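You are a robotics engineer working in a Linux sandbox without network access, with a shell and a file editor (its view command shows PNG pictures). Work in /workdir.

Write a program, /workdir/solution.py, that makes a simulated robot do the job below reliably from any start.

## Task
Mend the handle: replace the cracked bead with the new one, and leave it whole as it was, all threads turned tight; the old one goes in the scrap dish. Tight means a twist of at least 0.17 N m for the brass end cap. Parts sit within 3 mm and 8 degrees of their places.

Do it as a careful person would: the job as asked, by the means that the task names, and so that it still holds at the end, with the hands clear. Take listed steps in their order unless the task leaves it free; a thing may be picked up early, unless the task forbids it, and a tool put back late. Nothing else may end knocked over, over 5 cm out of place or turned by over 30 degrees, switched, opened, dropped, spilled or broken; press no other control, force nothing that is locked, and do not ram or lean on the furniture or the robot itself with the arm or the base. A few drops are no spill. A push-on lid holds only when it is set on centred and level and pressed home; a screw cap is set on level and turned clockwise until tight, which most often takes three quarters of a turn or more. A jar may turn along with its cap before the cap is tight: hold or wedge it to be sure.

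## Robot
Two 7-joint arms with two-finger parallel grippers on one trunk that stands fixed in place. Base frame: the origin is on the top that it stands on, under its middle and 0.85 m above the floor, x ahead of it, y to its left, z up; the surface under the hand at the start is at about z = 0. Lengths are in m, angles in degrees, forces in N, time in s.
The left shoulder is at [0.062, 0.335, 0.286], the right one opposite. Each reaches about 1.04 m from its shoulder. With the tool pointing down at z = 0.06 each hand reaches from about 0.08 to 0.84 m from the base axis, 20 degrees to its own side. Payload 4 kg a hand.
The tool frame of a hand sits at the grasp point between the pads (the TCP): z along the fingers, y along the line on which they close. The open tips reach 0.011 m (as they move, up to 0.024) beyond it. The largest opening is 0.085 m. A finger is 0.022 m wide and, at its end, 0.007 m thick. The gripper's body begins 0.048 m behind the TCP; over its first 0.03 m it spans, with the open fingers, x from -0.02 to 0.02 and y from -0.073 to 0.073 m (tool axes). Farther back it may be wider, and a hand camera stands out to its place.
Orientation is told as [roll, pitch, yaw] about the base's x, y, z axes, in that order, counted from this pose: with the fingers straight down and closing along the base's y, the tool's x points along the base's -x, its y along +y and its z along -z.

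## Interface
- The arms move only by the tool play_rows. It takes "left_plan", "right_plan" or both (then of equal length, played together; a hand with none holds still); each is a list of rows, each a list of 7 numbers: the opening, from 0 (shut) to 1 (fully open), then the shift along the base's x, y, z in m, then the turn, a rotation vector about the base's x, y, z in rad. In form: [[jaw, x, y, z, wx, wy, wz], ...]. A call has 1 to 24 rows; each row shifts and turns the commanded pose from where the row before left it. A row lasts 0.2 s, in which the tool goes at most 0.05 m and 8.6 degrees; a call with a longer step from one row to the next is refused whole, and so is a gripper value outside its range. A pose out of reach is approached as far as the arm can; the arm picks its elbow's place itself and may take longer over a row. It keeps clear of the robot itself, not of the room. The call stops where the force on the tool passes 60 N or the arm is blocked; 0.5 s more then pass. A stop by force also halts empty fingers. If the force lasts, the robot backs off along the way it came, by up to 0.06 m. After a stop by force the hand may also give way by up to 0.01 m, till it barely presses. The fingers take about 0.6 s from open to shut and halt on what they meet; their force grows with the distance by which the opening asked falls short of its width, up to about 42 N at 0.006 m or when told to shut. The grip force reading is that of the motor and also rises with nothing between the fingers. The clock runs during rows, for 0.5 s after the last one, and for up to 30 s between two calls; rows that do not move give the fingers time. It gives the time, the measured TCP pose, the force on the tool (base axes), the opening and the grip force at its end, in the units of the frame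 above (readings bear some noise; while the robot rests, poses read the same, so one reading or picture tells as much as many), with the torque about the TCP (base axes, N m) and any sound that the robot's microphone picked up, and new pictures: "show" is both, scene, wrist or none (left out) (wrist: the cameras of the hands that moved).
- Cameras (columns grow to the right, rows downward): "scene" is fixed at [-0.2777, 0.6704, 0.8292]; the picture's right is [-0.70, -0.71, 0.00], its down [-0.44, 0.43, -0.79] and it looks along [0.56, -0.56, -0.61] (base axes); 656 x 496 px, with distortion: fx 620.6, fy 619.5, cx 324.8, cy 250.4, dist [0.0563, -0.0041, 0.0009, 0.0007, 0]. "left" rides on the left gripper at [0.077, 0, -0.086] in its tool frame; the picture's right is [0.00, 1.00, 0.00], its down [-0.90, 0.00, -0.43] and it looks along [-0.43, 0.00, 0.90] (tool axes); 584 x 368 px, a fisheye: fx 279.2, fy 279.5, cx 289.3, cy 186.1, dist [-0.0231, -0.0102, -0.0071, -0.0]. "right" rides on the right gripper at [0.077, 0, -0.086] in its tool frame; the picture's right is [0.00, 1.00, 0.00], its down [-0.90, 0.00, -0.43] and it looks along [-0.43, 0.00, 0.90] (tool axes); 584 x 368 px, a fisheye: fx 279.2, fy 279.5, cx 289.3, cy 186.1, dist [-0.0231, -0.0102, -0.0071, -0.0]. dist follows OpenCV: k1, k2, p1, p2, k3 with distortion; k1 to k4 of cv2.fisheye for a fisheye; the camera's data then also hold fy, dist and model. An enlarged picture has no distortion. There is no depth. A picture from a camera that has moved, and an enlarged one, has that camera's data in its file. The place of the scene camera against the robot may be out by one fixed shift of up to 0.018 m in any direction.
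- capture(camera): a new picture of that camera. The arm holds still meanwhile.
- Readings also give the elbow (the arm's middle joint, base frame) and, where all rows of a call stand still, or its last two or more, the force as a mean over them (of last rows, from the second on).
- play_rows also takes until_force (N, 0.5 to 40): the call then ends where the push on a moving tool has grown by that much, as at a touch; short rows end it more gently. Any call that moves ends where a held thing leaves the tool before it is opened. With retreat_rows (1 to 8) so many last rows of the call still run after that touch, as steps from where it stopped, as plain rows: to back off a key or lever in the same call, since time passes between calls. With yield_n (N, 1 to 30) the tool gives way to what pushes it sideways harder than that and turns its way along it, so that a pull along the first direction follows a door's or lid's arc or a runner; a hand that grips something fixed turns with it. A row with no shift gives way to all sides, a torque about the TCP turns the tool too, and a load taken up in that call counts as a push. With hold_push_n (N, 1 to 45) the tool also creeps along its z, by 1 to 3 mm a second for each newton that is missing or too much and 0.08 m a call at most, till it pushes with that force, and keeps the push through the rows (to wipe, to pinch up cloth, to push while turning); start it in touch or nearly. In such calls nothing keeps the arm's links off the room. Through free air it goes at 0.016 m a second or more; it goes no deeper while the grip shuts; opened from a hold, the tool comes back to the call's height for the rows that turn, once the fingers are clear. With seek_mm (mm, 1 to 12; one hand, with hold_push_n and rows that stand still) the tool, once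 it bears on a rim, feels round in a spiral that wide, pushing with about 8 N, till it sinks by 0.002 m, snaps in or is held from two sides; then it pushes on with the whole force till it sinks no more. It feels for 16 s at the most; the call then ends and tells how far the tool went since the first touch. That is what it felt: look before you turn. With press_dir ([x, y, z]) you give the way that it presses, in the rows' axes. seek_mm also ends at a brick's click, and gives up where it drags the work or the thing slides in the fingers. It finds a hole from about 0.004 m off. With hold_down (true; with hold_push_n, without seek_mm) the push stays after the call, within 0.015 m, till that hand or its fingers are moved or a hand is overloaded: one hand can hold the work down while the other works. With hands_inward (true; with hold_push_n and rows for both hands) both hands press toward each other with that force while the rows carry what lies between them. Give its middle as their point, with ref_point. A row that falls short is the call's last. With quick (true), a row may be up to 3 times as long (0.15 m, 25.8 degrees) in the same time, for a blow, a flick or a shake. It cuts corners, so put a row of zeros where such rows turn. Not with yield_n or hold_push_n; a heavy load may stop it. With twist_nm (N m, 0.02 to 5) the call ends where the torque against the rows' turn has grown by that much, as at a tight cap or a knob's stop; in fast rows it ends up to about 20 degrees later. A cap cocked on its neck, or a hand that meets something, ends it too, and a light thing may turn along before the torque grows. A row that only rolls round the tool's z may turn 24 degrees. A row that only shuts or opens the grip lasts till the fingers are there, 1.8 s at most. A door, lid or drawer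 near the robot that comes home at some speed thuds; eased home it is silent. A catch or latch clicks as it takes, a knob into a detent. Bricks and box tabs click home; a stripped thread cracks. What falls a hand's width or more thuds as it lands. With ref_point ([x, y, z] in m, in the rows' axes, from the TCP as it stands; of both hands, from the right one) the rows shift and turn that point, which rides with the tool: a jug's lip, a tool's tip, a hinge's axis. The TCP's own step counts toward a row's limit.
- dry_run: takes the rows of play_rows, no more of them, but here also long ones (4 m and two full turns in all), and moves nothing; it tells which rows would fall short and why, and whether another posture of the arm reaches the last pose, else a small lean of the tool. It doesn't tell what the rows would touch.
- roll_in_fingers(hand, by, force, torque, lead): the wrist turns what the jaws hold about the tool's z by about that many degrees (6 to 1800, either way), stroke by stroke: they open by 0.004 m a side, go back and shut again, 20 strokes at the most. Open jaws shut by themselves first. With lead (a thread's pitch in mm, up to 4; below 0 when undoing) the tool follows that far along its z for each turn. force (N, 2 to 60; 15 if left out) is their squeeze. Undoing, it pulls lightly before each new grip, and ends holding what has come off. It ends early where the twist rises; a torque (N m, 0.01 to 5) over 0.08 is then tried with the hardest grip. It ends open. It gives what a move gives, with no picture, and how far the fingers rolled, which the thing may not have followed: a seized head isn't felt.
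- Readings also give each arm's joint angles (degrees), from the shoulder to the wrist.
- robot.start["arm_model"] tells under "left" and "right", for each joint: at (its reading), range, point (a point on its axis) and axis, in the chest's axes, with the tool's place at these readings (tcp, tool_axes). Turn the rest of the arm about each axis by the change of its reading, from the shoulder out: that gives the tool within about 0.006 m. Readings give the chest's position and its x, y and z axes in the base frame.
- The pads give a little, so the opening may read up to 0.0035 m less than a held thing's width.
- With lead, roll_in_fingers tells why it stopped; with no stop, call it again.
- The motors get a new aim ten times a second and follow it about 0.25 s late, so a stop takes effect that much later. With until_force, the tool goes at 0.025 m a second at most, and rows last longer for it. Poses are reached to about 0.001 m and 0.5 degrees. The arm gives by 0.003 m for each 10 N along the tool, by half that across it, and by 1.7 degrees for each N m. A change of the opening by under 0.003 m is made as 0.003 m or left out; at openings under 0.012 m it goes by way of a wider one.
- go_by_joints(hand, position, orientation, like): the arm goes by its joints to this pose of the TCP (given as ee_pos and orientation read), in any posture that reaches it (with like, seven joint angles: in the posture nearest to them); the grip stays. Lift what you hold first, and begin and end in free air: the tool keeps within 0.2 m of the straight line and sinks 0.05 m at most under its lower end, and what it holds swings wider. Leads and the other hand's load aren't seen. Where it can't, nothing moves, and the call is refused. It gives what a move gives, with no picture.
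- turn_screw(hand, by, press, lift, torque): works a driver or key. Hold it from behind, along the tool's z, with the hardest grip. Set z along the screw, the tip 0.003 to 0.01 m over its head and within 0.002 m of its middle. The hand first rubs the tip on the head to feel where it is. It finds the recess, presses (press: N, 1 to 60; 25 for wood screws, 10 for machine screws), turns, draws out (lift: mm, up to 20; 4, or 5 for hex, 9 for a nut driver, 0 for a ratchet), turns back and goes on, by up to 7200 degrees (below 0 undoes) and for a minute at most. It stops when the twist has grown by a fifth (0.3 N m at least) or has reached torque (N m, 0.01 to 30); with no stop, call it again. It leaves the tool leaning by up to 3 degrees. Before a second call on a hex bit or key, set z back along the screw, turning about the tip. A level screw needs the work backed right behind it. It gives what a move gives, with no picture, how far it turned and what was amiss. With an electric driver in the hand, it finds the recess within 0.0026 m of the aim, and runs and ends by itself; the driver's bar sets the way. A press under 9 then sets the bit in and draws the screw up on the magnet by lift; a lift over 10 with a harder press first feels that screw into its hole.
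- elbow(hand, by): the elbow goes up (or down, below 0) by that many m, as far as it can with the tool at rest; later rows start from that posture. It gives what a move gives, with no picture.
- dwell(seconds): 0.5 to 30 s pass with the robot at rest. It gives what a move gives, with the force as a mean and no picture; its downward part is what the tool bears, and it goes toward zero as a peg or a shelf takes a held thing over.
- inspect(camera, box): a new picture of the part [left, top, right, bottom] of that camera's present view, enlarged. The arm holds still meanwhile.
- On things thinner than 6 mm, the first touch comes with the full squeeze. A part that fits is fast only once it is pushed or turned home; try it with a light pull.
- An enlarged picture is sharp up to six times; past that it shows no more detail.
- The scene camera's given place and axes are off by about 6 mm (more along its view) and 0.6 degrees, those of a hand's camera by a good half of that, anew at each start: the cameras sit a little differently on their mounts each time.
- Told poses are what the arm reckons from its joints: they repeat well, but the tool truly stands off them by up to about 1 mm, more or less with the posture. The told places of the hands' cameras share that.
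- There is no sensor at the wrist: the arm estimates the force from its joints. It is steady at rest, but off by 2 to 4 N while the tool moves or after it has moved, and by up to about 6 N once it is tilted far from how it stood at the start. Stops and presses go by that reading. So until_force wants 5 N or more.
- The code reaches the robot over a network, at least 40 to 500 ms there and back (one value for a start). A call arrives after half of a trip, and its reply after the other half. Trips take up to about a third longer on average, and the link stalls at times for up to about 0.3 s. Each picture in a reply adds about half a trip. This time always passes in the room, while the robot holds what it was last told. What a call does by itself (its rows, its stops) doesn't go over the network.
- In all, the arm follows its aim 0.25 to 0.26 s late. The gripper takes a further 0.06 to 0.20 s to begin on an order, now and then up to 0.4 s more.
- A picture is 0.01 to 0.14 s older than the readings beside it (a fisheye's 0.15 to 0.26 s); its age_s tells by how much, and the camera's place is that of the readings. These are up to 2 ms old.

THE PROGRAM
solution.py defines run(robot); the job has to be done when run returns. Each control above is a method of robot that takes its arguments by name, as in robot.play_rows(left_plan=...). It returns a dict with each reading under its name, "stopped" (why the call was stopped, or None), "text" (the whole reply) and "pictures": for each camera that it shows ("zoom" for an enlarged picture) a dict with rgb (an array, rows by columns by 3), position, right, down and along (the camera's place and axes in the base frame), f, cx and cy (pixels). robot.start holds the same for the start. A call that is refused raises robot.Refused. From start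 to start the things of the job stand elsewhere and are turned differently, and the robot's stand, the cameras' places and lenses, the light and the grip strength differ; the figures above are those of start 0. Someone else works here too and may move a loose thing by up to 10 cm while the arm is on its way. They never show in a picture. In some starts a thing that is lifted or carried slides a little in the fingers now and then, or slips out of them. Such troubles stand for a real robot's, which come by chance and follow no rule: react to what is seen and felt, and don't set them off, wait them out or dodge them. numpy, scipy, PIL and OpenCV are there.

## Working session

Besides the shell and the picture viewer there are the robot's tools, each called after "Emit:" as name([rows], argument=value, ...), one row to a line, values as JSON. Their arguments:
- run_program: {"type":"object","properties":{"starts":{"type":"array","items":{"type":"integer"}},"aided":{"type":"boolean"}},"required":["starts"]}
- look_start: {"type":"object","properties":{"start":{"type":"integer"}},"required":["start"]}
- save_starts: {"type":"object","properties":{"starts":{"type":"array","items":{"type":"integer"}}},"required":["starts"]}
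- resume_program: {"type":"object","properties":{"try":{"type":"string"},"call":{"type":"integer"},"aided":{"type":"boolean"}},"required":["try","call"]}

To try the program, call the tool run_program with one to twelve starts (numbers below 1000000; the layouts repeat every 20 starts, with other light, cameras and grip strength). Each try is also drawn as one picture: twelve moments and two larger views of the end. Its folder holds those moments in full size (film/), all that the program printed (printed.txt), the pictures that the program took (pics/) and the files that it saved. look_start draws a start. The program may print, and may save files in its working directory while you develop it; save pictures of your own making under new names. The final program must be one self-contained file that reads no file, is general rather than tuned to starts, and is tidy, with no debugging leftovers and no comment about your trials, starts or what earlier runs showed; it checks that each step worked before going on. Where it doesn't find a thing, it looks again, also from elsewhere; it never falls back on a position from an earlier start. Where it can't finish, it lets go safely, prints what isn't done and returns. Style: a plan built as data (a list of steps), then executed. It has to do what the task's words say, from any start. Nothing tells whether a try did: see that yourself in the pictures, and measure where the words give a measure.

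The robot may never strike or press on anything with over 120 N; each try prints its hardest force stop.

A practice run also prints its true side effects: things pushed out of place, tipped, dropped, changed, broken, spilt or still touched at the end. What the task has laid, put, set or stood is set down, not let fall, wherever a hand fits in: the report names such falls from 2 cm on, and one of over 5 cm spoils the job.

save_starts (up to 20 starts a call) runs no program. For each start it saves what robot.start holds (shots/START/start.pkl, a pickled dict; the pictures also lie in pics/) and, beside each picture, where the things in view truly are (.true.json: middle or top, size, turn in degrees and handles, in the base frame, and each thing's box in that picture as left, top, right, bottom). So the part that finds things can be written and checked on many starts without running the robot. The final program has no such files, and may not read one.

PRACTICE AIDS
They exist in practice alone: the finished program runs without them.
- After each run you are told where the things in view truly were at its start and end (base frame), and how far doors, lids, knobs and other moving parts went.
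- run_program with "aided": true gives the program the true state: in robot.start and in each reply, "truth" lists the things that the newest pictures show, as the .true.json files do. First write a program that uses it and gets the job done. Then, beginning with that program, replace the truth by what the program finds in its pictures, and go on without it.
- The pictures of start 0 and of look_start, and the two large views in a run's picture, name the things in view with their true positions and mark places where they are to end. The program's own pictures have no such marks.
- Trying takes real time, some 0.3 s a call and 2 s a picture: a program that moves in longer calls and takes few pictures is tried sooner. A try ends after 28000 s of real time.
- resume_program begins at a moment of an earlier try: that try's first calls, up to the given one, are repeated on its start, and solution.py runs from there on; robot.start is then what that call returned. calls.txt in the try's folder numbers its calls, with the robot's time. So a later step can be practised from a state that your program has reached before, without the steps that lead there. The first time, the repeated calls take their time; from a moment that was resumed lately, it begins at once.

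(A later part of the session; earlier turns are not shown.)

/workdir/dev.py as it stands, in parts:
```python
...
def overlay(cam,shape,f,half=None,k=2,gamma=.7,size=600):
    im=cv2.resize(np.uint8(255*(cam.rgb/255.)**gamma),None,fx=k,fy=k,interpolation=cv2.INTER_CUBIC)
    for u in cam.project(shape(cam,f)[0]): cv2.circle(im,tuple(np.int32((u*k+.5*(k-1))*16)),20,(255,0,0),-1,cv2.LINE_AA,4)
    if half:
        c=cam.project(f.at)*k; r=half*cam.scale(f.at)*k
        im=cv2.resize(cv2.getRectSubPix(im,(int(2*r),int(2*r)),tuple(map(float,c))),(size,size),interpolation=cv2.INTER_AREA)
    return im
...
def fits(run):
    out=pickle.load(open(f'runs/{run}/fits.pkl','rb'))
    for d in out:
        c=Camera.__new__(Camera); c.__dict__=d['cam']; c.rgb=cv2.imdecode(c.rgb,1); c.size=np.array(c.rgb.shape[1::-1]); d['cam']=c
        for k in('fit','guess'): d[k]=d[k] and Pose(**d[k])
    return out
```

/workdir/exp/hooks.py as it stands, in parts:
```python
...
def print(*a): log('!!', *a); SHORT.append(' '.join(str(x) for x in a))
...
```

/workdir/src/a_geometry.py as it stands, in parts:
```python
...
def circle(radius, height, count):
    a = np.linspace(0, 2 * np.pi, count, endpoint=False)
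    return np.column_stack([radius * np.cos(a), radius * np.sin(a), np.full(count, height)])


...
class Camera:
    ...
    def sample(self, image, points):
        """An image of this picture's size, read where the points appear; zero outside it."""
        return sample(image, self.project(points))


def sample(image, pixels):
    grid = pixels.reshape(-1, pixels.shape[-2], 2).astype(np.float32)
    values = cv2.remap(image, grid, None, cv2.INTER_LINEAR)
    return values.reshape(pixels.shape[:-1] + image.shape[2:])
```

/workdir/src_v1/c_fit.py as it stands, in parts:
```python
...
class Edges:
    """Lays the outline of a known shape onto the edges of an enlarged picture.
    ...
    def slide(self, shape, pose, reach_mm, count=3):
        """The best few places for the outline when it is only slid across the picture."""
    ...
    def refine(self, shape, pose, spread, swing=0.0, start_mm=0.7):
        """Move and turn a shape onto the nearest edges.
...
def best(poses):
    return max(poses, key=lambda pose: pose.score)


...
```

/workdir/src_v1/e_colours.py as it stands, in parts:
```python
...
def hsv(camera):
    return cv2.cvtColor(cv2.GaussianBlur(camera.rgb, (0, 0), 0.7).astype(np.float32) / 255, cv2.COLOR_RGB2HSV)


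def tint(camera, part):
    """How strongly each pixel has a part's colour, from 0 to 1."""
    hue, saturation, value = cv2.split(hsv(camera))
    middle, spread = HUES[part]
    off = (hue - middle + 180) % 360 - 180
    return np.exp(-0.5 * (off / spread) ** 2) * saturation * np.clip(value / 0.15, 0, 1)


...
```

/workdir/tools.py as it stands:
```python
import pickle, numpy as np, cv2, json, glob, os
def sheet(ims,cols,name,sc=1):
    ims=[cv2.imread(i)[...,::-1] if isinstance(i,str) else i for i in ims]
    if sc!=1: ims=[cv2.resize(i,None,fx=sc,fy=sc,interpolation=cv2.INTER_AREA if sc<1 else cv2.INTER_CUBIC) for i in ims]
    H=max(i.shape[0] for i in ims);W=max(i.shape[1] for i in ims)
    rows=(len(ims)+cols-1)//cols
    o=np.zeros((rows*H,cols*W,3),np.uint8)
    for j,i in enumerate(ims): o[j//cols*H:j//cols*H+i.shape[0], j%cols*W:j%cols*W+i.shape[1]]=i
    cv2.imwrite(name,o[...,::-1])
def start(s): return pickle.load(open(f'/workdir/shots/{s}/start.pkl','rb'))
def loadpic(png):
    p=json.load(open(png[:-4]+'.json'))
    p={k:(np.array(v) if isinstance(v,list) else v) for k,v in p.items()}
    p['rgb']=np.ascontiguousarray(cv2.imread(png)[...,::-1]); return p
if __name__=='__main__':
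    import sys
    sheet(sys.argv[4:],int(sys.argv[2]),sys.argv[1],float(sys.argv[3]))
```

Emit:
run_program(starts=[0,1,3,6,8,9,12,13,18,19], aided=true)

```text
start 0: the program ran to its end; ended at 770 s after 359 calls; force stops 0; side effects: none; picture: runs/015_start0/film.png
truly, at the start (base frame, m): brown bead middle [0.208, 0.0, 0.081], turned -90.0 degrees; orange bead middle [0.208, 0.0, 0.102], turned -90.0 degrees; new bead middle [0.044, 0.123, 0.011], turned -138.0 degrees; green bead middle [0.208, 0.0, 0.144], turned -90.0 degrees; teal bead middle [0.208, 0.0, 0.165], turned -90.0 degrees; blue bead middle [0.208, 0.0, 0.186], turned -90.0 degrees; purple bead middle [0.208, 0.0, 0.207], turned -90.0 degrees; brass end cap middle [0.208, 0.0, 0.235], turned -90.0 degrees; cracked bead middle [0.208, 0.0, 0.123], turned -90.0 degrees; scrap dish top [0.238, -0.14, 0.013], turned -90.0 degrees; eyelet press lever middle [0.395, -0.48, 0.299], turned to -0.0 degrees (shut 0.0, open 50.0); scrap dish middle [0.238, -0.14, 0.019], turned -90.0 degrees; handle vice middle [0.212, 0.0, 0.119], turned -90.0 degrees
truly, at the end (base frame, m): brown bead middle [0.208, 0.0, 0.081], turned -90.0 degrees; orange bead middle [0.208, 0.0, 0.102], turned -90.0 degrees; new bead middle [0.208, 0.0, 0.123], turned -117.0 degrees; green bead middle [0.208, 0.0, 0.144], turned -178.0 degrees; teal bead middle [0.208, 0.0, 0.165], turned -102.0 degrees; blue bead middle [0.208, 0.0, 0.186], turned -91.0 degrees; purple bead middle [0.208, 0.001, 0.207], turned -111.0 degrees; brass end cap middle [0.208, 0.0, 0.235], turned 91.0 degrees; cracked bead middle [0.241, -0.146, 0.024], turned -70.0 degrees; scrap dish top [0.238, -0.14, 0.013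], turned -90.0 degrees; eyelet press lever middle [0.395, -0.48, 0.299], turned to -0.0 degrees (shut 0.0, open 50.0); handle vice middle [0.212, 0.0, 0.119], turned -90.0 degrees; mending board middle [0.208, 0.0, 0.005], turned -90.0 degrees; scrap dish middle [0.238, -0.14, 0.019], turned -90.0 degrees; eyelet press ram middle [0.42, -0.48, 0.109], slid to -0.0 (shut 0.0, open 0.022); parcel scale tare button middle [0.614, -0.095, 0.019], slid to -0.0 (shut 0.0, open 0.002)
truly, parts that move: eyelet press lever turns from 0 (shut) to 50 (open) degrees: -0 at the start, -0 to -0 on the way, -0 at the end; eyelet press ram slides from 0 (shut) to 22 (open) mm: -0 at the start, -0 to -0 on the way, -0 at the end; label printer power switch turns from -7 (shut) to 7 (open) degrees: -7 at the start, -7 to -7 on the way, -7 at the end; work table second drawer slides from 0 (shut) to 296 (open) mm: 0 at the start, 0 to 0 on the way, 0 at the end; work table third drawer slides from 0 (shut) to 296 (open) mm: 0 at the start, 0 to 0 on the way, 0 at the end; parcel scale tare button slides from 0 (shut) to 2 (open) mm: -0 at the start, -0 to -0 on the way, -0 at the end
put the green bead on the rod: the green bead is not where it was thought to be
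The handle is mended.
calls 359 real 1824

start 1: the program ran to its end; ended at 802 s after 369 calls; force stops 0; side effects: none; picture: runs/015_start1/film.png
truly, at the start (base frame, m): brown bead middle [0.208, 0.0, 0.081], turned -90.0 degrees; orange bead middle [0.208, 0.0, 0.102], turned -90.0 degrees; new bead middle [0.11, 0.203, 0.02], turned 17.0 degrees; green bead middle [0.208, 0.0, 0.144], turned -90.0 degrees; teal bead middle [0.208, 0.0, 0.165], turned -90.0 degrees; blue bead middle [0.208, 0.0, 0.186], turned -90.0 degrees; purple bead middle [0.208, 0.0, 0.207], turned -90.0 degrees; brass end cap middle [0.208, 0.0, 0.235], turned -90.0 degrees; cracked bead middle [0.208, 0.0, 0.123], turned -90.0 degrees; scrap dish top [0.238, -0.14, 0.013], turned -90.0 degrees; eyelet press lever middle [0.395, -0.48, 0.299], turned to -0.0 degrees (shut 0.0, open 50.0); scrap dish middle [0.238, -0.14, 0.019], turned -90.0 degrees; handle vice middle [0.212, 0.0, 0.119], turned -90.0 degrees; mending board middle [0.208, 0.0, 0.005], turned -90.0 degrees; label printer power switch middle [0.64, -0.21, 0.073], turned to -7.0 degrees (shut -7.0, open 7.0)
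truly, at the end (base frame, m): brown bead middle [0.208, 0.0, 0.081], turned -90.0 degrees; orange bead middle [0.208, 0.0, 0.102], turned -90.0 degrees; new bead middle [0.208, -0.001, 0.123], turned 43.0 degrees; green bead middle [0.208, 0.0, 0.144], turned -90.0 degrees; teal bead middle [0.208, -0.001, 0.165], turned -142.0 degrees; blue bead middle [0.208, 0.0, 0.186], turned -93.0 degrees; purple bead middle [0.208, 0.0, 0.207], turned -82.0 degrees; brass end cap middle [0.208, 0.0, 0.235], turned 91.0 degrees; cracked bead middle [0.239, -0.146, 0.024], turned -70.0 degrees; scrap dish top [0.238, -0.14, 0.013], turned -90.0 degrees; eyelet press lever middle [0.395, -0.48, 0.299], turned to -0.0 degrees (shut 0.0, open 50.0); handle vice middle [0.212, 0.0, 0.119], turned -90.0 degrees; mending board middle [0.208, 0.0, 0.005], turned -90.0 degrees; scrap dish middle [0.238, -0.14, 0.019], turned -90.0 degrees; eyelet press ram middle [0.42, -0.48, 0.109], slid to -0.0 (shut 0.0, open 0.022); parcel scale tare button middle [0.614, -0.095, 0.019], slid to -0.0 (shut 0.0, open 0.002)
truly, parts that move: eyelet press lever turns from 0 (shut) to 50 (open) degrees: -0 at the start, -0 to -0 on the way, -0 at the end; label printer power switch turns from -7 (shut) to 7 (open) degrees: -7 at the start, -7 to -7 on the way, -7 at the end; eyelet press ram slides from 0 (shut) to 22 (open) mm: -0 at the start, -0 to -0 on the way, -0 at the end; parcel scale tare button slides from 0 (shut) to 2 (open) mm: -0 at the start, -0 to -0 on the way, -0 at the end; work table second drawer slides from 0 (shut) to 296 (open) mm: 0 at the start, 0 to 0 on the way, 0 at the end; work table third drawer slides from 0 (shut) to 296 (open) mm: 0 at the start, 0 to 0 on the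 way, 0 at the end
put the teal bead aside: stopped in row 9 (left hand): the held thing left the tool; the commanded pose is now the measured one
put the new bead on the rod: the new bead is not where it was thought to be
The handle is mended.
calls 369 real 1852

start 3: the program ran to its end; ended at 809 s after 329 calls; force stops 0; side effects: none; picture: runs/015_start3/film.png
truly, at the start (base frame, m): brown bead middle [0.208, 0.0, 0.081], turned -90.0 degrees; orange bead middle [0.208, 0.0, 0.102], turned -90.0 degrees; new bead middle [0.137, 0.18, 0.02], turned 176.0 degrees; green bead middle [0.208, 0.0, 0.144], turned -90.0 degrees; teal bead middle [0.208, 0.0, 0.165], turned -90.0 degrees; blue bead middle [0.208, 0.0, 0.186], turned -90.0 degrees; purple bead middle [0.208, 0.0, 0.207], turned -90.0 degrees; brass end cap middle [0.208, 0.0, 0.235], turned -90.0 degrees; cracked bead middle [0.208, 0.0, 0.123], turned -90.0 degrees; scrap dish top [0.238, -0.14, 0.013], turned -90.0 degrees; eyelet press lever middle [0.395, -0.48, 0.299], turned to -0.0 degrees (shut 0.0, open 50.0); label printer power switch middle [0.64, -0.21, 0.073], turned to -7.0 degrees (shut -7.0, open 7.0); label printer print button middle [0.64, -0.305, 0.07], slid to -0.0 (shut 0.0, open 0.002); parcel scale tare button middle [0.614, -0.095, 0.019], slid to -0.0 (shut 0.0, open 0.002); scrap dish middle [0.238, -0.14, 0.019], turned -90.0 degrees; label printer lid middle [0.717, -0.26, 0.095], turned to -0.0 degrees (shut 0.0, open 100.0)
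truly, at the end (base frame, m): brown bead middle [0.208, 0.0, 0.081], turned -90.0 degrees; orange bead middle [0.208, 0.0, 0.102], turned -90.0 degrees; new bead middle [0.208, 0.0, 0.123], turned -174.0 degrees; green bead middle [0.208, 0.0, 0.144], turned -91.0 degrees; teal bead middle [0.207, 0.0, 0.165], turned -90.0 degrees; blue bead middle [0.208, 0.0, 0.186], turned -92.0 degrees; purple bead middle [0.208, 0.0, 0.207], turned -80.0 degrees; brass end cap middle [0.208, 0.0, 0.235], turned 93.0 degrees; cracked bead middle [0.239, -0.149, 0.024], turned -72.0 degrees; scrap dish top [0.238, -0.14, 0.013], turned -90.0 degrees; eyelet press lever middle [0.395, -0.48, 0.299], turned to -0.0 degrees (shut 0.0, open 50.0); handle vice middle [0.212, 0.0, 0.119], turned -90.0 degrees; mending board middle [0.208, 0.0, 0.005], turned -90.0 degrees; scrap dish middle [0.238, -0.14, 0.019], turned -90.0 degrees; eyelet press ram middle [0.42, -0.48, 0.109], slid to -0.0 (shut 0.0, open 0.022); parcel scale tare button middle [0.614, -0.095, 0.019], slid to -0.0 (shut 0.0, open 0.002)
truly, parts that move: eyelet press lever turns from 0 (shut) to 50 (open) degrees: -0 at the start, -0 to -0 on the way, -0 at the end; label printer power switch turns from -7 (shut) to 7 (open) degrees: -7 at the start, -7 to -7 on the way, -7 at the end; label printer print button slides from 0 (shut) to 2 (open) mm: -0 at the start, -0 to -0 on the way, -0 at the end; parcel scale tare button slides from 0 (shut) to 2 (open) mm: -0 at the start, -0 to -0 on the way, -0 at the end; label printer lid turns from 0 (shut) to 100 (open) degrees: -0 at the start, -0 to -0 on the way, -0 at the end; eyelet press ram slides from 0 (shut) to 22 (open) mm: -0 at the start, -0 to -0 on the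 way, -0 at the end; work table second drawer slides from 0 (shut) to 296 (open) mm: 0 at the start, 0 to 0 on the way, 0 at the end
The handle is mended.
calls 329 real 1850

start 6: the program ran to its end; ended at 738 s after 327 calls; force stops 0; side effects: none; picture: runs/015_start6/film.png
truly, at the start (base frame, m): brown bead middle [0.208, 0.0, 0.081], turned -90.0 degrees; orange bead middle [0.208, 0.0, 0.102], turned -90.0 degrees; new bead middle [0.059, 0.073, 0.011], turned 137.0 degrees; green bead middle [0.208, 0.0, 0.144], turned -90.0 degrees; teal bead middle [0.208, 0.0, 0.165], turned -90.0 degrees; blue bead middle [0.208, 0.0, 0.186], turned -90.0 degrees; purple bead middle [0.208, 0.0, 0.207], turned -90.0 degrees; brass end cap middle [0.208, 0.0, 0.235], turned -90.0 degrees; cracked bead middle [0.208, 0.0, 0.123], turned -90.0 degrees; scrap dish top [0.238, -0.14, 0.013], turned -90.0 degrees; eyelet press lever middle [0.395, -0.48, 0.299], turned to -0.0 degrees (shut 0.0, open 50.0); label printer power switch middle [0.64, -0.21, 0.073], turned to -7.0 degrees (shut -7.0, open 7.0); eyelet press ram middle [0.42, -0.48, 0.109], slid to -0.0 (shut 0.0, open 0.022); label printer print button middle [0.64, -0.305, 0.07], slid to -0.0 (shut 0.0, open 0.002); scrap dish middle [0.238, -0.14, 0.019], turned -90.0 degrees; label printer lid middle [0.717, -0.26, 0.095], turned to -0.0 degrees (shut 0.0, open 100.0)
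truly, at the end (base frame, m): brown bead middle [0.208, -0.001, 0.081], turned -91.0 degrees; orange bead middle [0.208, 0.0, 0.102], turned -91.0 degrees; new bead middle [0.208, -0.001, 0.123], turned 146.0 degrees; green bead middle [0.208, -0.001, 0.144], turned -101.0 degrees; teal bead middle [0.208, -0.001, 0.165], turned -91.0 degrees; blue bead middle [0.208, 0.0, 0.186], turned -91.0 degrees; purple bead middle [0.208, 0.0, 0.207], turned -80.0 degrees; brass end cap middle [0.208, -0.001, 0.235], turned 91.0 degrees; cracked bead middle [0.24, -0.148, 0.024], turned -70.0 degrees; scrap dish top [0.238, -0.14, 0.013], turned -90.0 degrees; eyelet press lever middle [0.395, -0.48, 0.299], turned to -0.0 degrees (shut 0.0, open 50.0); handle vice middle [0.212, -0.001, 0.119], turned -90.0 degrees; mending board middle [0.208, 0.0, 0.005], turned -90.0 degrees; scrap dish middle [0.238, -0.14, 0.019], turned -90.0 degrees; eyelet press ram middle [0.42, -0.48, 0.109], slid to -0.0 (shut 0.0, open 0.022); parcel scale tare button middle [0.614, -0.095, 0.019], slid to -0.0 (shut 0.0, open 0.002)
truly, parts that move: eyelet press lever turns from 0 (shut) to 50 (open) degrees: -0 at the start, -0 to -0 on the way, -0 at the end; label printer power switch turns from -7 (shut) to 7 (open) degrees: -7 at the start, -7 to -7 on the way, -7 at the end; eyelet press ram slides from 0 (shut) to 22 (open) mm: -0 at the start, -0 to -0 on the way, -0 at the end; label printer print button slides from 0 (shut) to 2 (open) mm: -0 at the start, -0 to -0 on the way, -0 at the end; label printer lid turns from 0 (shut) to 100 (open) degrees: -0 at the start, -0 to -0 on the way, -0 at the end; parcel scale tare button slides from 0 (shut) to 2 (open) mm: -0 at the start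, -0 to -0 on the way, -0 at the end; work table second drawer slides from 0 (shut) to 296 (open) mm: 0 at the start, 0 to 0 on the way, 0 at the end; work table third drawer slides from 0 (shut) to 296 (open) mm: 0 at the start, 0 to 0 on the way, 0 at the end
The handle is mended.
calls 327 real 1813

start 8: the program ran to its end; ended at 963 s after 534 calls; force stops 0; side effects: none; picture: runs/015_start8/film.png
truly, at the start (base frame, m): brown bead middle [0.208, 0.05, 0.081], turned -90.0 degrees; orange bead middle [0.208, 0.05, 0.102], turned -90.0 degrees; new bead middle [0.121, 0.2, 0.02], turned 148.0 degrees; green bead middle [0.208, 0.05, 0.144], turned -90.0 degrees; teal bead middle [0.208, 0.05, 0.165], turned -90.0 degrees; blue bead middle [0.208, 0.05, 0.186], turned -90.0 degrees; purple bead middle [0.208, 0.05, 0.207], turned -90.0 degrees; brass end cap middle [0.208, 0.05, 0.235], turned -90.0 degrees; cracked bead middle [0.208, 0.05, 0.123], turned -90.0 degrees; scrap dish top [0.238, -0.09, 0.013], turned -90.0 degrees; eyelet press lever middle [0.395, -0.43, 0.299], turned to -0.0 degrees (shut 0.0, open 50.0); label printer power switch middle [0.64, -0.16, 0.073], turned to -7.0 degrees (shut -7.0, open 7.0); parcel scale tare button middle [0.614, -0.045, 0.019], slid to -0.0 (shut 0.0, open 0.002); label printer print button middle [0.64, -0.255, 0.07], slid to -0.0 (shut 0.0, open 0.002); label printer lid middle [0.716, -0.21, 0.095], turned to -0.0 degrees (shut 0.0, open 100.0)
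truly, at the end (base frame, m): brown bead middle [0.208, 0.05, 0.081], turned -90.0 degrees; orange bead middle [0.208, 0.05, 0.102], turned -90.0 degrees; new bead middle [0.208, 0.05, 0.123], turned 168.0 degrees; green bead middle [0.208, 0.05, 0.144], turned -91.0 degrees; teal bead middle [0.208, 0.051, 0.165], turned -92.0 degrees; blue bead middle [0.208, 0.05, 0.186], turned -90.0 degrees; purple bead middle [0.208, 0.051, 0.207], turned -86.0 degrees; brass end cap middle [0.184, 0.168, 0.026], turned 87.0 degrees; cracked bead middle [0.233, -0.091, 0.024], turned -82.0 degrees; scrap dish top [0.238, -0.09, 0.013], turned -90.0 degrees; eyelet press lever middle [0.395, -0.43, 0.299], turned to -0.0 degrees (shut 0.0, open 50.0); handle vice middle [0.212, 0.05, 0.119], turned -90.0 degrees; mending board middle [0.208, 0.05, 0.005], turned -90.0 degrees; scrap dish middle [0.238, -0.09, 0.019], turned -90.0 degrees
truly, parts that move: eyelet press lever turns from 0 (shut) to 50 (open) degrees: -0 at the start, -0 to -0 on the way, -0 at the end; label printer power switch turns from -7 (shut) to 7 (open) degrees: -7 at the start, -7 to -7 on the way, -7 at the end; parcel scale tare button slides from 0 (shut) to 2 (open) mm: -0 at the start, -0 to -0 on the way, -0 at the end; label printer print button slides from 0 (shut) to 2 (open) mm: -0 at the start, -0 to -0 on the way, -0 at the end; label printer lid turns from 0 (shut) to 100 (open) degrees: -0 at the start, -0 to -0 on the way, -0 at the end; eyelet press ram slides from 0 (shut) to 22 (open) mm: -0 at the start, -0 to -0 on the way, -0 at the end; work table second drawer slides from 0 (shut) to 296 (open) mm: 0 at the start, 0 to 0 on the way, 0 at the end
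put the end cap aside: stopped in row 4 (left hand): the held thing left the tool; the commanded pose is now the measured one
put the green bead aside: the green bead is not to be made out on the rod
put the end cap on the rod: the end cap is not where it was thought to be
put the end cap on the rod: the end cap is not where it was thought to be
put the end cap on the rod: stopped in row 7 (left hand): the held thing left the tool; the commanded pose is now the measured one
Not done: put the end cap on the rod; look into the scrap dish; put the cracked bead into the scrap dish; look the handle over
calls 534 real 1834

start 9: the program ran to its end; ended at 323 s after 174 calls; force stops 0; side effects: none; picture: runs/015_start9/film.png
truly, at the start (base frame, m): brown bead middle [0.208, 0.0, 0.081], turned -90.0 degrees; orange bead middle [0.208, 0.0, 0.102], turned -90.0 degrees; new bead middle [0.053, 0.141, 0.011], turned 169.0 degrees; green bead middle [0.208, 0.0, 0.144], turned -90.0 degrees; teal bead middle [0.208, 0.0, 0.165], turned -90.0 degrees; blue bead middle [0.208, 0.0, 0.186], turned -90.0 degrees; purple bead middle [0.208, 0.0, 0.207], turned -90.0 degrees; brass end cap middle [0.208, 0.0, 0.235], turned -90.0 degrees; cracked bead middle [0.208, 0.0, 0.123], turned -90.0 degrees; scrap dish top [0.238, -0.14, 0.013], turned -90.0 degrees; eyelet press lever middle [0.395, -0.48, 0.299], turned to -0.0 degrees (shut 0.0, open 50.0); scrap dish middle [0.238, -0.14, 0.019], turned -90.0 degrees; handle vice middle [0.212, 0.0, 0.119], turned -90.0 degrees; eyelet press ram middle [0.42, -0.48, 0.109], slid to -0.0 (shut 0.0, open 0.022)
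truly, at the end (base frame, m): brown bead middle [0.208, 0.0, 0.081], turned -90.0 degrees; orange bead middle [0.208, 0.0, 0.102], turned -90.0 degrees; new bead middle [0.053, 0.141, 0.011], turned 169.0 degrees; green bead middle [0.208, 0.0, 0.144], turned -90.0 degrees; teal bead middle [0.208, 0.0, 0.165], turned -90.0 degrees; blue bead middle [0.208, 0.0, 0.186], turned -90.0 degrees; purple bead middle [0.208, 0.0, 0.207], turned -89.0 degrees; brass end cap middle [0.137, -0.115, 0.026], turned 92.0 degrees; cracked bead middle [0.208, 0.0, 0.123], turned -90.0 degrees; scrap dish top [0.238, -0.14, 0.013], turned -90.0 degrees; eyelet press lever middle [0.395, -0.48, 0.299], turned to -0.0 degrees (shut 0.0, open 50.0); handle vice middle [0.212, 0.0, 0.119], turned -90.0 degrees; mending board middle [0.208, 0.0, 0.005], turned -90.0 degrees; scrap dish middle [0.238, -0.14, 0.019], turned -90.0 degrees; eyelet press ram middle [0.42, -0.48, 0.109], slid to -0.0 (shut 0.0, open 0.022)
truly, parts that move: eyelet press lever turns from 0 (shut) to 50 (open) degrees: -0 at the start, -0 to -0 on the way, -0 at the end; eyelet press ram slides from 0 (shut) to 22 (open) mm: -0 at the start, -0 to -0 on the way, -0 at the end; parcel scale tare button slides from 0 (shut) to 2 (open) mm: -0 at the start, -0 to -0 on the way, -0 at the end; work table second drawer slides from 0 (shut) to 296 (open) mm: 0 at the start, 0 to 0 on the way, 0 at the end; work table third drawer slides from 0 (shut) to 296 (open) mm: 0 at the start, 0 to 0 on the way, 0 at the end
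 made out on the rod
put the purple bead aside: the purple bead is not to be made out on the rod
put the purple bead aside: the purple bead is not to be made out on the rod
put the purple bead aside: the purple bead is not to be made out on the rod
put the purple bead aside: the purple bead is not to be made out on the rod
put the purple bead aside: the purple bead is not to be made out on the rod
put the purple bead aside: the purple bead is not to be made out on the rod
Not done: put the purple bead aside; put the blue bead aside; put the teal bead aside; put the green bead aside; put the cracked bead into the scrap dish; put the new bead on the rod; put the green bead on the rod; put the teal bead on the rod; put the blue bead on the rod; put the purple bead on the rod; put the end cap on the rod; look into the scrap dish; put the cracked bead into the scrap dish; look the handle over
calls 174 real 741

start 12: the program ran to its end; ended at 892 s after 421 calls; force stops 0; side effects: none; picture: runs/015_start12/film.png
truly, at the start (base frame, m): brown bead middle [0.208, 0.0, 0.081], turned -90.0 degrees; orange bead middle [0.208, 0.0, 0.102], turned -90.0 degrees; new bead middle [0.08, 0.044, 0.014], turned 91.0 degrees; green bead middle [0.208, 0.0, 0.144], turned -90.0 degrees; teal bead middle [0.208, 0.0, 0.165], turned -90.0 degrees; blue bead middle [0.208, 0.0, 0.186], turned -90.0 degrees; purple bead middle [0.208, 0.0, 0.207], turned -90.0 degrees; brass end cap middle [0.208, 0.0, 0.235], turned -90.0 degrees; cracked bead middle [0.208, 0.0, 0.123], turned -90.0 degrees; scrap dish top [0.238, -0.14, 0.013], turned -90.0 degrees; eyelet press lever middle [0.395, -0.48, 0.299], turned to -0.0 degrees (shut 0.0, open 50.0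); handle vice middle [0.212, 0.0, 0.119], turned -90.0 degrees; mending board middle [0.208, 0.0, 0.005], turned -90.0 degrees
truly, at the end (base frame, m): brown bead middle [0.208, 0.0, 0.081], turned -90.0 degrees; orange bead middle [0.208, 0.0, 0.102], turned -90.0 degrees; new bead middle [0.208, 0.0, 0.123], turned 49.0 degrees; green bead middle [0.208, 0.001, 0.144], turned -100.0 degrees; teal bead middle [0.208, 0.0, 0.165], turned -90.0 degrees; blue bead middle [0.207, 0.0, 0.186], turned 88.0 degrees; purple bead middle [0.208, 0.0, 0.207], turned -100.0 degrees; brass end cap middle [0.208, 0.0, 0.235], turned 94.0 degrees; cracked bead middle [0.241, -0.145, 0.024], turned -70.0 degrees; scrap dish top [0.238, -0.14, 0.013], turned -90.0 degrees; eyelet press lever middle [0.395, -0.48, 0.299], turned to -0.0 degrees (shut 0.0, open 50.0); handle vice middle [0.212, 0.0, 0.119], turned -90.0 degrees; mending board middle [0.208, 0.0, 0.005], turned -90.0 degrees; scrap dish middle [0.238, -0.14, 0.019], turned -90.0 degrees; eyelet press ram middle [0.42, -0.48, 0.109], slid to -0.0 (shut 0.0, open 0.022); parcel scale tare button middle [0.614, -0.095, 0.019], slid to -0.0 (shut 0.0, open 0.002)
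truly, parts that move: eyelet press lever turns from 0 (shut) to 50 (open) degrees: -0 at the start, -0 to -0 on the way, -0 at the end; eyelet press ram slides from 0 (shut) to 22 (open) mm: -0 at the start, -0 to -0 on the way, -0 at the end; parcel scale tare button slides from 0 (shut) to 2 (open) mm: -0 at the start, -0 to -0 on the way, -0 at the end; work table second drawer slides from 0 (shut) to 296 (open) mm: 0 at the start, 0 to 0 on the way, 0 at the end; label printer power switch turns from -7 (shut) to 7 (open) degrees: -7 at the start, -7 to -7 on the way, -7 at the end
put the blue bead aside: stopped in row 7 (left hand): the held thing left the tool; the commanded pose is now the measured one
put the blue bead on the rod: 0.4419 is not a number from -0.4 to 0.4
put the purple bead on the rod: the purple bead is not where it was thought to be
The handle is mended.
calls 421 real 2019

start 13: the program ran to its end; ended at 525 s after 334 calls; force stops 0; side effects: none; picture: runs/015_start13/film.png
truly, at the start (base frame, m): brown bead middle [0.208, 0.05, 0.081], turned -90.0 degrees; orange bead middle [0.208, 0.05, 0.102], turned -90.0 degrees; new bead middle [0.099, 0.174, 0.02], turned 41.0 degrees; green bead middle [0.208, 0.05, 0.144], turned -90.0 degrees; teal bead middle [0.208, 0.05, 0.165], turned -90.0 degrees; blue bead middle [0.208, 0.05, 0.186], turned -90.0 degrees; purple bead middle [0.208, 0.05, 0.207], turned -90.0 degrees; brass end cap middle [0.208, 0.05, 0.235], turned -90.0 degrees; cracked bead middle [0.208, 0.05, 0.123], turned -90.0 degrees; scrap dish top [0.238, -0.09, 0.013], turned -90.0 degrees; eyelet press lever middle [0.395, -0.43, 0.299], turned to -0.0 degrees (shut 0.0, open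 50.0); bag handle leaflet middle [0.699, 0.319, 0.133], turned -91.0 degrees; scrap dish middle [0.238, -0.09, 0.019], turned -90.0 degrees; handle vice middle [0.212, 0.05, 0.119], turned -90.0 degrees; label printer power switch middle [0.64, -0.16, 0.073], turned to -7.0 degrees (shut -7.0, open 7.0)
truly, at the end (base frame, m): brown bead middle [0.208, 0.05, 0.082], turned -90.0 degrees; orange bead middle [0.208, 0.05, 0.103], turned -90.0 degrees; new bead middle [0.209, 0.05, 0.124], turned 51.0 degrees; green bead middle [0.208, 0.05, 0.145], turned -90.0 degrees; teal bead middle [0.207, 0.05, 0.166], turned -90.0 degrees; blue bead middle [0.179, 0.186, 0.02], turned -110.0 degrees; purple bead middle [0.143, -0.115, 0.02], turned -90.0 degrees; brass end cap middle [0.3, -0.018, 0.026], turned 89.0 degrees; cracked bead middle [0.231, -0.093, 0.024], turned -80.0 degrees; scrap dish top [0.238, -0.09, 0.013], turned -90.0 degrees; eyelet press lever middle [0.395, -0.43, 0.299], turned to -0.0 degrees (shut 0.0, open 50.0); handle vice middle [0.212, 0.05, 0.119], turned -90.0 degrees; mending board middle [0.208, 0.05, 0.005], turned -90.0 degrees; scrap dish middle [0.238, -0.09, 0.019], turned -90.0 degrees
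truly, parts that move: eyelet press lever turns from 0 (shut) to 50 (open) degrees: -0 at the start, -0 to -0 on the way, -0 at the end; label printer power switch turns from -7 (shut) to 7 (open) degrees: -7 at the start, -7 to -7 on the way, -7 at the end; eyelet press ram slides from 0 (shut) to 22 (open) mm: -0 at the start, -0 to -0 on the way, -0 at the end; parcel scale tare button slides from 0 (shut) to 2 (open) mm: -0 at the start, -0 to -0 on the way, -0 at the end; work table second drawer slides from 0 (shut) to 296 (open) mm: 0 at the start, 0 to 0 on the way, 0 at the end
put the blue bead on the rod: the blue bead is not where it was thought to be
put the blue bead on the rod: the hand cannot get at the blue bead
put the blue bead on the rod: the hand cannot get at the blue bead
put the blue bead on the rod: the hand cannot get at the blue bead
put the blue bead on the rod: the hand cannot get at the blue bead
put the blue bead on the rod: the hand cannot get at the blue bead
put the blue bead on the rod: the hand cannot get at the blue bead
put the blue bead on the rod: the hand cannot get at the blue bead
Not done: put the blue bead on the rod; put the purple bead on the rod; put the end cap on the rod; look into the scrap dish; put the cracked bead into the scrap dish; look the handle over
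calls 334 real 1129

start 18: the program ran to its end; ended at 868 s after 397 calls; force stops 0; side effects: none; picture: runs/015_start18/film.png
truly, at the start (base frame, m): brown bead middle [0.65, 0.242, 0.081], turned -180.0 degrees; orange bead middle [0.65, 0.242, 0.102], turned 180.0 degrees; new bead middle [0.69, 0.427, 0.011], turned 27.0 degrees; green bead middle [0.65, 0.242, 0.144], turned -180.0 degrees; teal bead middle [0.65, 0.242, 0.165], turned -180.0 degrees; blue bead middle [0.65, 0.242, 0.186], turned -180.0 degrees; purple bead middle [0.65, 0.242, 0.207], turned -180.0 degrees; brass end cap middle [0.65, 0.242, 0.235], turned -180.0 degrees; cracked bead middle [0.65, 0.242, 0.123], turned 180.0 degrees; scrap dish top [0.51, 0.212, 0.013], turned 180.0 degrees; eyelet press lever middle [0.17, 0.055, 0.299], turned to -0.0 degrees (shut 0.0, open 50.0); eyelet press ram middle [0.17, 0.03, 0.109], slid to -0.0 (shut 0.0, open 0.022); label printer print button middle [0.345, -0.19, 0.07], slid to -0.0 (shut 0.0, open 0.002); label printer power switch middle [0.44, -0.19, 0.073], turned to -7.0 degrees (shut -7.0, open 7.0); label printer lid middle [0.39, -0.266, 0.095], turned to -0.0 degrees (shut 0.0, open 100.0)
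truly, at the end (base frame, m): brown bead middle [0.65, 0.242, 0.081], turned 180.0 degrees; orange bead middle [0.65, 0.242, 0.102], turned 180.0 degrees; new bead middle [0.65, 0.242, 0.123], turned 47.0 degrees; green bead middle [0.65, 0.242, 0.144], turned -180.0 degrees; teal bead middle [0.65, 0.242, 0.165], turned 170.0 degrees; blue bead middle [0.65, 0.242, 0.186], turned -174.0 degrees; purple bead middle [0.65, 0.242, 0.207], turned 180.0 degrees; brass end cap middle [0.65, 0.242, 0.235], turned 0.0 degrees; cracked bead middle [0.505, 0.211, 0.024], turned 171.0 degrees; scrap dish top [0.51, 0.212, 0.013], turned -180.0 degrees; handle vice middle [0.65, 0.238, 0.119], turned -180.0 degrees; mending board middle [0.65, 0.242, 0.005], turned 180.0 degrees; scrap dish middle [0.51, 0.212, 0.019], turned -180.0 degrees; label printer plug middle [0.23, -0.399, 0.12], turned -180.0 degrees; label printer lid middle [0.39, -0.266, 0.095], turned to -0.0 degrees (shut 0.0, open 100.0)
truly, parts that move: eyelet press lever turns from 0 (shut) to 50 (open) degrees: -0 at the start, -0 to 1 on the way, -0 at the end; eyelet press ram slides from 0 (shut) to 22 (open) mm: -0 at the start, -0 to -0 on the way, 0 at the end; label printer print button slides from 0 (shut) to 2 (open) mm: -0 at the start, -0 to -0 on the way, -0 at the end; label printer power switch turns from -7 (shut) to 7 (open) degrees: -7 at the start, -7 to -7 on the way, -7 at the end; label printer lid turns from 0 (shut) to 100 (open) degrees: -0 at the start, -0 to -0 on the way, -0 at the end; work table second drawer slides from 0 (shut) to 296 (open) mm: 0 at the start, 0 to 0 on the way, 0 at the end; work table third drawer slides from 0 (shut) to 296 (open) mm: 0 at the start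, 0 to 0 on the way, 0 at the end; parcel scale tare button slides from 0 (shut) to 2 (open) mm: -0 at the start, -0 to -0 on the way, -0 at the end
put the purple bead aside: stopped in row 22 (left hand): the arm was blocked (upper arm on something outside); the commanded pose is now the measured one
put the blue bead on the rod: the blue bead is not where it was thought to be
The handle is mended.
calls 397 real 1992

start 19: the program ran to its end; ended at 759 s after 329 calls; force stops 0; side effects: none; picture: runs/015_start19/film.png
truly, at the start (base frame, m): brown bead middle [0.208, 0.0, 0.081], turned -90.0 degrees; orange bead middle [0.208, 0.0, 0.102], turned -90.0 degrees; new bead middle [0.071, 0.054, 0.014], turned -90.0 degrees; green bead middle [0.208, 0.0, 0.144], turned -90.0 degrees; teal bead middle [0.208, 0.0, 0.165], turned -90.0 degrees; blue bead middle [0.208, 0.0, 0.186], turned -90.0 degrees; purple bead middle [0.208, 0.0, 0.207], turned -90.0 degrees; brass end cap middle [0.208, 0.0, 0.235], turned -90.0 degrees; cracked bead middle [0.208, 0.0, 0.123], turned -90.0 degrees; scrap dish top [0.238, -0.14, 0.013], turned -90.0 degrees; eyelet press lever middle [0.395, -0.48, 0.299], turned to -0.0 degrees (shut 0.0, open 50.0); scrap dish middle [0.238, -0.14, 0.019], turned -90.0 degrees; handle vice middle [0.212, 0.0, 0.119], turned -90.0 degrees; eyelet press ram middle [0.42, -0.48, 0.109], slid to -0.0 (shut 0.0, open 0.022)
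truly, at the end (base frame, m): brown bead middle [0.209, 0.0, 0.081], turned -90.0 degrees; orange bead middle [0.209, 0.0, 0.102], turned -90.0 degrees; new bead middle [0.209, 0.0, 0.123], turned 29.0 degrees; green bead middle [0.209, 0.0, 0.144], turned -91.0 degrees; teal bead middle [0.209, 0.0, 0.165], turned -97.0 degrees; blue bead middle [0.208, 0.0, 0.186], turned -93.0 degrees; purple bead middle [0.208, 0.0, 0.207], turned -101.0 degrees; brass end cap middle [0.208, 0.0, 0.235], turned 99.0 degrees; cracked bead middle [0.24, -0.146, 0.024], turned -71.0 degrees; scrap dish top [0.238, -0.14, 0.013], turned -90.0 degrees; eyelet press lever middle [0.395, -0.48, 0.299], turned to -0.0 degrees (shut 0.0, open 50.0); handle vice middle [0.212, 0.0, 0.119], turned -90.0 degrees; mending board middle [0.208, 0.0, 0.005], turned -90.0 degrees; scrap dish middle [0.238, -0.14, 0.019], turned -90.0 degrees; eyelet press ram middle [0.42, -0.48, 0.109], slid to -0.0 (shut 0.0, open 0.022); parcel scale tare button middle [0.614, -0.095, 0.019], slid to -0.0 (shut 0.0, open 0.002)
truly, parts that move: eyelet press lever turns from 0 (shut) to 50 (open) degrees: -0 at the start, -0 to -0 on the way, -0 at the end; eyelet press ram slides from 0 (shut) to 22 (open) mm: -0 at the start, -0 to -0 on the way, -0 at the end; parcel scale tare button slides from 0 (shut) to 2 (open) mm: -0 at the start, -0 to -0 on the way, -0 at the end; work table second drawer slides from 0 (shut) to 296 (open) mm: 0 at the start, 0 to 0 on the way, 0 at the end; label printer power switch turns from -7 (shut) to 7 (open) degrees: -7 at the start, -7 to -7 on the way, -7 at the end
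The handle is mended.
calls 329 real 1909
```

```bash
cd /workdir
cut -c1-210 runs/015_start9/log.txt | sed -n 8,75p | grep -v find_blobs; python3 - <<'E'
from dev import *
F=[d for d in fits('015_start9') if d['part']=='purple bead'][0]
cam=F['cam']; e=Edges(cam,F['guess'].at)
f=best(e.refine(bead_shape,s,(.003,.003,.001),(1,1,0)) for s in e.slide(bead_shape,F['guess'],5,2)); print(f)
print(np.median(cam.sample(hsv(cam),f.at+circle(.008,0,16)@cam.axes),0), cam.sample(tint(cam,'purple bead'),f.at+circle(.008,0,16)@cam.axes))
F8=[d for d in fits('015_start8') if d['part']=='green bead' and d['fit'] is None][0]
c8=F8['cam']; e=Edges(c8,F8['guess'].at)
g=best(e.refine(bead_shape,s,(.003,.003,.001),(1,1,0)) for s in e.slide(bead_shape,F8['guess'],5,2)); print(g)
sheet([cam.rgb,overlay(cam,bead_shape,f,k=1),overlay(c8,bead_shape,g,k=1)],3,'view/a.png',.7)
E
```

```text
2 play_rows  t4/5 [ 322.4 -335.   505.7] (h149 l0) F [-0.8 -0.8  0.4] op85.2 el0.70 q [ 74   0 110 149] 
3 play_rows  t6/6 [356.3 121.1 433.1] (h180 l0) F [-0.3  0.5  0.3] op41.7 el0.70 q [ 75   0  97 144] 
4 play_rows  t6/7 [356.3 121.1 433.1] (h180 l0) F [-0.3  0.5  0.3] op41.7 el0.70 q [ 75   0  97 144] 
5 inspect {'camera': 'left', 'box': [186, 163, 390, 367]}
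     fit_fingers off [-4.6  2.1  1.8] s0.94
== survey
8 play_rows  t10/11 [313.4  48.7 319.6] (h-150 l45) F [ 0.9 -0.2  3.1] op41.7 el0.66 q [ 87 -33  97 134] 
9 play_rows  t12/12 [312.9  49.5 320.6] (h-150 l45) F [ 1.7 -0.2  2.3] op41.7 el0.66 q [ 87 -33  97 134] 
10 capture {'camera': 'left'}
     find_handle [206.   0.   0.] ax[0. 0.] s0.37
     find_rectangle [206.   0.   9.] ax[0. 0.] s0.10 yaw90
== search new bead
11 capture {'camera': 'left'}
12 inspect {'camera': 'left', 'box': [385, 143, 427, 186]}
     fit_part new bead [ 55.  140.   14.7] ax[0.2 0. ] s0.90  true [ 53. 141.  11.] tilt 180 yaw 169.0
     cracked_share 0.000
== find_dish
15 play_rows  t16/19 [308.2 -60.8 319.7] (h-130 l40) F [ 1.  -0.4  2.2] op41.7 el0.68 q [ 90 -41  78 111] 
16 play_rows  t17/20 [309.1 -60.1 319.9] (h-130 l40) F [ 0.8 -0.8  2.5] op41.7 el0.68 q [ 90 -41  78 111] 
17 capture {'camera': 'left'}
     find_rectangle [ 236. -144.   21.] ax[0. 0.] s0.55 yaw0
== unscrew
20 play_rows  t21/25 [205.8   0.3 300. ] (h-180 l0) F [0.7 0.9 0.2] op41.7 el0.70 q [ 98   1  72 111] 
21 play_rows  t23/26 [206.1   0.3 299.9] (h-180 l0) F [-0.1  0.2  1.4] op41.7 el0.70 q [ 98   1  73 112] 
22 play_rows  t24/27 [205.7  -0.9 283.2] (h180 l0) F [0.9 3.  0.1] op41.7 el0.70 q [101   2  69 112] 
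23 inspect {'camera': 'left', 'box': [225, 131, 348, 254]}
     fit_part end cap [207.9  -0.3 223.1] ax[-0.1  0. ] s0.89 yaw89 true [208.   0. 235.] tilt 0 yaw -90.0
24 play_rows  t26/31 [207.8   0.2 251.8] (h180 l0) F [1.1 2.8 1. ] op41.7 el0.70 q [104   2  64 112] 
25 play_rows  t27/32 [208.   -0.2 243.2] (h180 l0) F [-0.2  2.8  0.9] op41.7 el0.70 q [105   2  62 111] 
26 roll_in_fingers {'by': -1800, 'force': 60, 'lead': -0.8} t92/298 [208.3   0.2 245. ] (h100 l0) F [ 0.4  1.1 -0.4] op38.1 el0.70 q [ 105   -1   63 -164] fingers rolled: -820.0 | strokes: 5
27 roll_in_fingers {'by': -1800, 'force': 60, 'lead': -0.8} t162/561 [208.1  -0.  251.4] (h90 l0) F [-0.1 -0.1 -1.8] op24.9 el0.70 q [ 105    0   63 -155] fingers rolled: -710.0 | strokes: 5 | stopped: it has c
28 play_rows  t163/563 [208.1   0.1 251.3] (h90 l0) F [-0.1 -0.2 -1.7] op24.9 el0.70 q [ 105    0   63 -155] 
29 play_rows  t165/565 [208.2   0.1 282.1] (h90 l0) F [-0.4  1.7 -2.1] op24.9 el0.70 q [ 101    0   69 -155] 
== set_aside
30 dry left hand would fall short: row 3, 4, 5, 6, 7, 8, 9, 10 (row 3: the arm would meet the robot's body; short by 0.059 m and 43.0 degrees; another posture of the arm reaches the last pose)
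32 dry left hand would fall short: row 3, 4, 5, 6 (row 3: the arm would meet the robot's body; short by 0.059 m and 43.0 degrees; another posture of the arm reaches the last pose)
34 play_rows  t172/577 [172.2 -56.7 299.1] (h-74 l0) F [ 1.5  2.9 -0.3] op24.9 el0.69 q [91  8 74 -8] 
35 play_rows  t175/584 [ 136.3 -114.9  299.5] (h-169 l0) F [ 2.1  2.  -1.6] op24.9 el0.66 q [82 21 79 70] 
36 play_rows  t177/587 [ 136.5 -114.2  129.9] (h-170 l0) F [-0.9  1.9 -0.1] op24.9 el0.62 q [100  31  54  61] 
37 inspect {'camera': 'left', 'box': [222, 168, 345, 291]}
     fit_part end cap [ 136.4 -114.4  109.4] ax[0.2 0.3] s0.83 yaw92 true [ 136. -114.  121.] tilt 1 yaw 92.0
     see_grip end cap [ 0.2 -0.  20.5] ax[-0.5 -0.2] s0.83
38 play_rows  t180/594 [ 137.9 -114.6   42.4] (h-170 l0) F [-0.3  0.4  0.6] op24.9 el0.58 q [104  39  42  56] 
39 play_rows {'until_force': 6} t182/599 [ 137.  -115.    34.6] (h-170 l0) F [-0.4  1.8  2.3] op24.9 el0.58 q [104  39  41  55] stopped in row 7 (left hand): the force on the tool changed by as much as was aske
40 play_rows  t184/602 [ 137.5 -114.7   34.5] (h-170 l0) F [-0.3  1.5  1.1] op41.7 el0.58 q [104  39  42  55] 
41 play_rows  t186/604 [ 136.8 -114.8  129.9] (h-170 l1) F [ 0.4  1.3 -1.8] op41.7 el0.62 q [99 31 54 61] 
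42 inspect {'camera': 'left', 'box': [235, 107, 335, 207]}
     fit_part end cap [ 136.6 -115.    14.4] ax[ 0.2 -0.3] s0.85 yaw92 true [ 137. -115.   26.] tilt 0 yaw 92.0
== unthread purple bead
45 play_rows  t190/609 [216.4   1.9 299.8] (h-170 l52) F [ 0.8 -0.5  2.2] op41.7 el0.58 q [ 87  -8  86 109] 
46 play_rows  t192/610 [217.    0.9 299.9] (h-170 l52) F [0.4 0.7 1.9] op41.7 el0.58 q [ 87  -8  86 109] 
47 play_rows  t194/612 [216.9   0.9 228.3] (h-170 l52) F [ 1.3 -0.5  3.3] op41.7 el0.55 q [ 92  -4  78 113] 
48 inspect {'camera': 'left', 'box': [233, 196, 336, 299]}
     fit_part purple bead None  true [208.   0. 207.] tilt 0 yaw -89.0
!! put the purple bead aside: the purple bead is not to be made out on the rod
== recover
49 play_rows  t195/615 [217.    0.9 228.4] (h-170 l52) F [ 1.2 -0.8  3.3] op41.7 el0.55 q [ 92  -4  78 113] 
50 play_rows  t196/616 [217.    0.9 228.4] (h-170 l52) F [ 1.2 -0.8  3.4] op41.7 el0.55 q [ 92  -4  78 113] 
51 play_rows  t198/618 [217.2   1.5 300.2] (h-170 l52) F [ 1.9 -1.1  0.6] op41.7 el0.58 q [ 87  -8  86 109] 
== unthread purple bead
54 play_rows  t200/620 [216.6   0.9 299.8] (h-170 l52) F [ 2.2 -0.6  2.2] op41.7 el0.58 q [ 87  -8  86 109] 
55 play_rows  t202/621 [216.5   1.4 228.7] (h-170 l52) F [1.3 0.5 3.8] op41.7 el0.55 q [ 92  -4  78 112] 
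56 inspect {'camera': 'left', 'box': [232, 198, 334, 300]}
     fit_part purple bead None  true [208.   0. 207.] tilt 0 yaw -89.0
Pose(at=array([ 0.21, -0.  ,  0.21]), frame=array([[ 1.,  0., -0.],
       [ 0.,  1.,  0.],
       [ 0., -0.,  1.]]), score=0.8008596269278258)
[324.87   0.35   0.15] [0.02 0.   0.02 0.04 0.09 0.09 0.02 0.01 0.03 0.06 0.12 0.11 0.   0.06 0.09 0.06]
Pose(at=array([0.21, 0.05, 0.15]), frame=array([[ 1.  , -0.  , -0.01],
       [-0.  ,  1.  , -0.01],
       [ 0.01,  0.01,  1.  ]]), score=0.5473893931469245)
```

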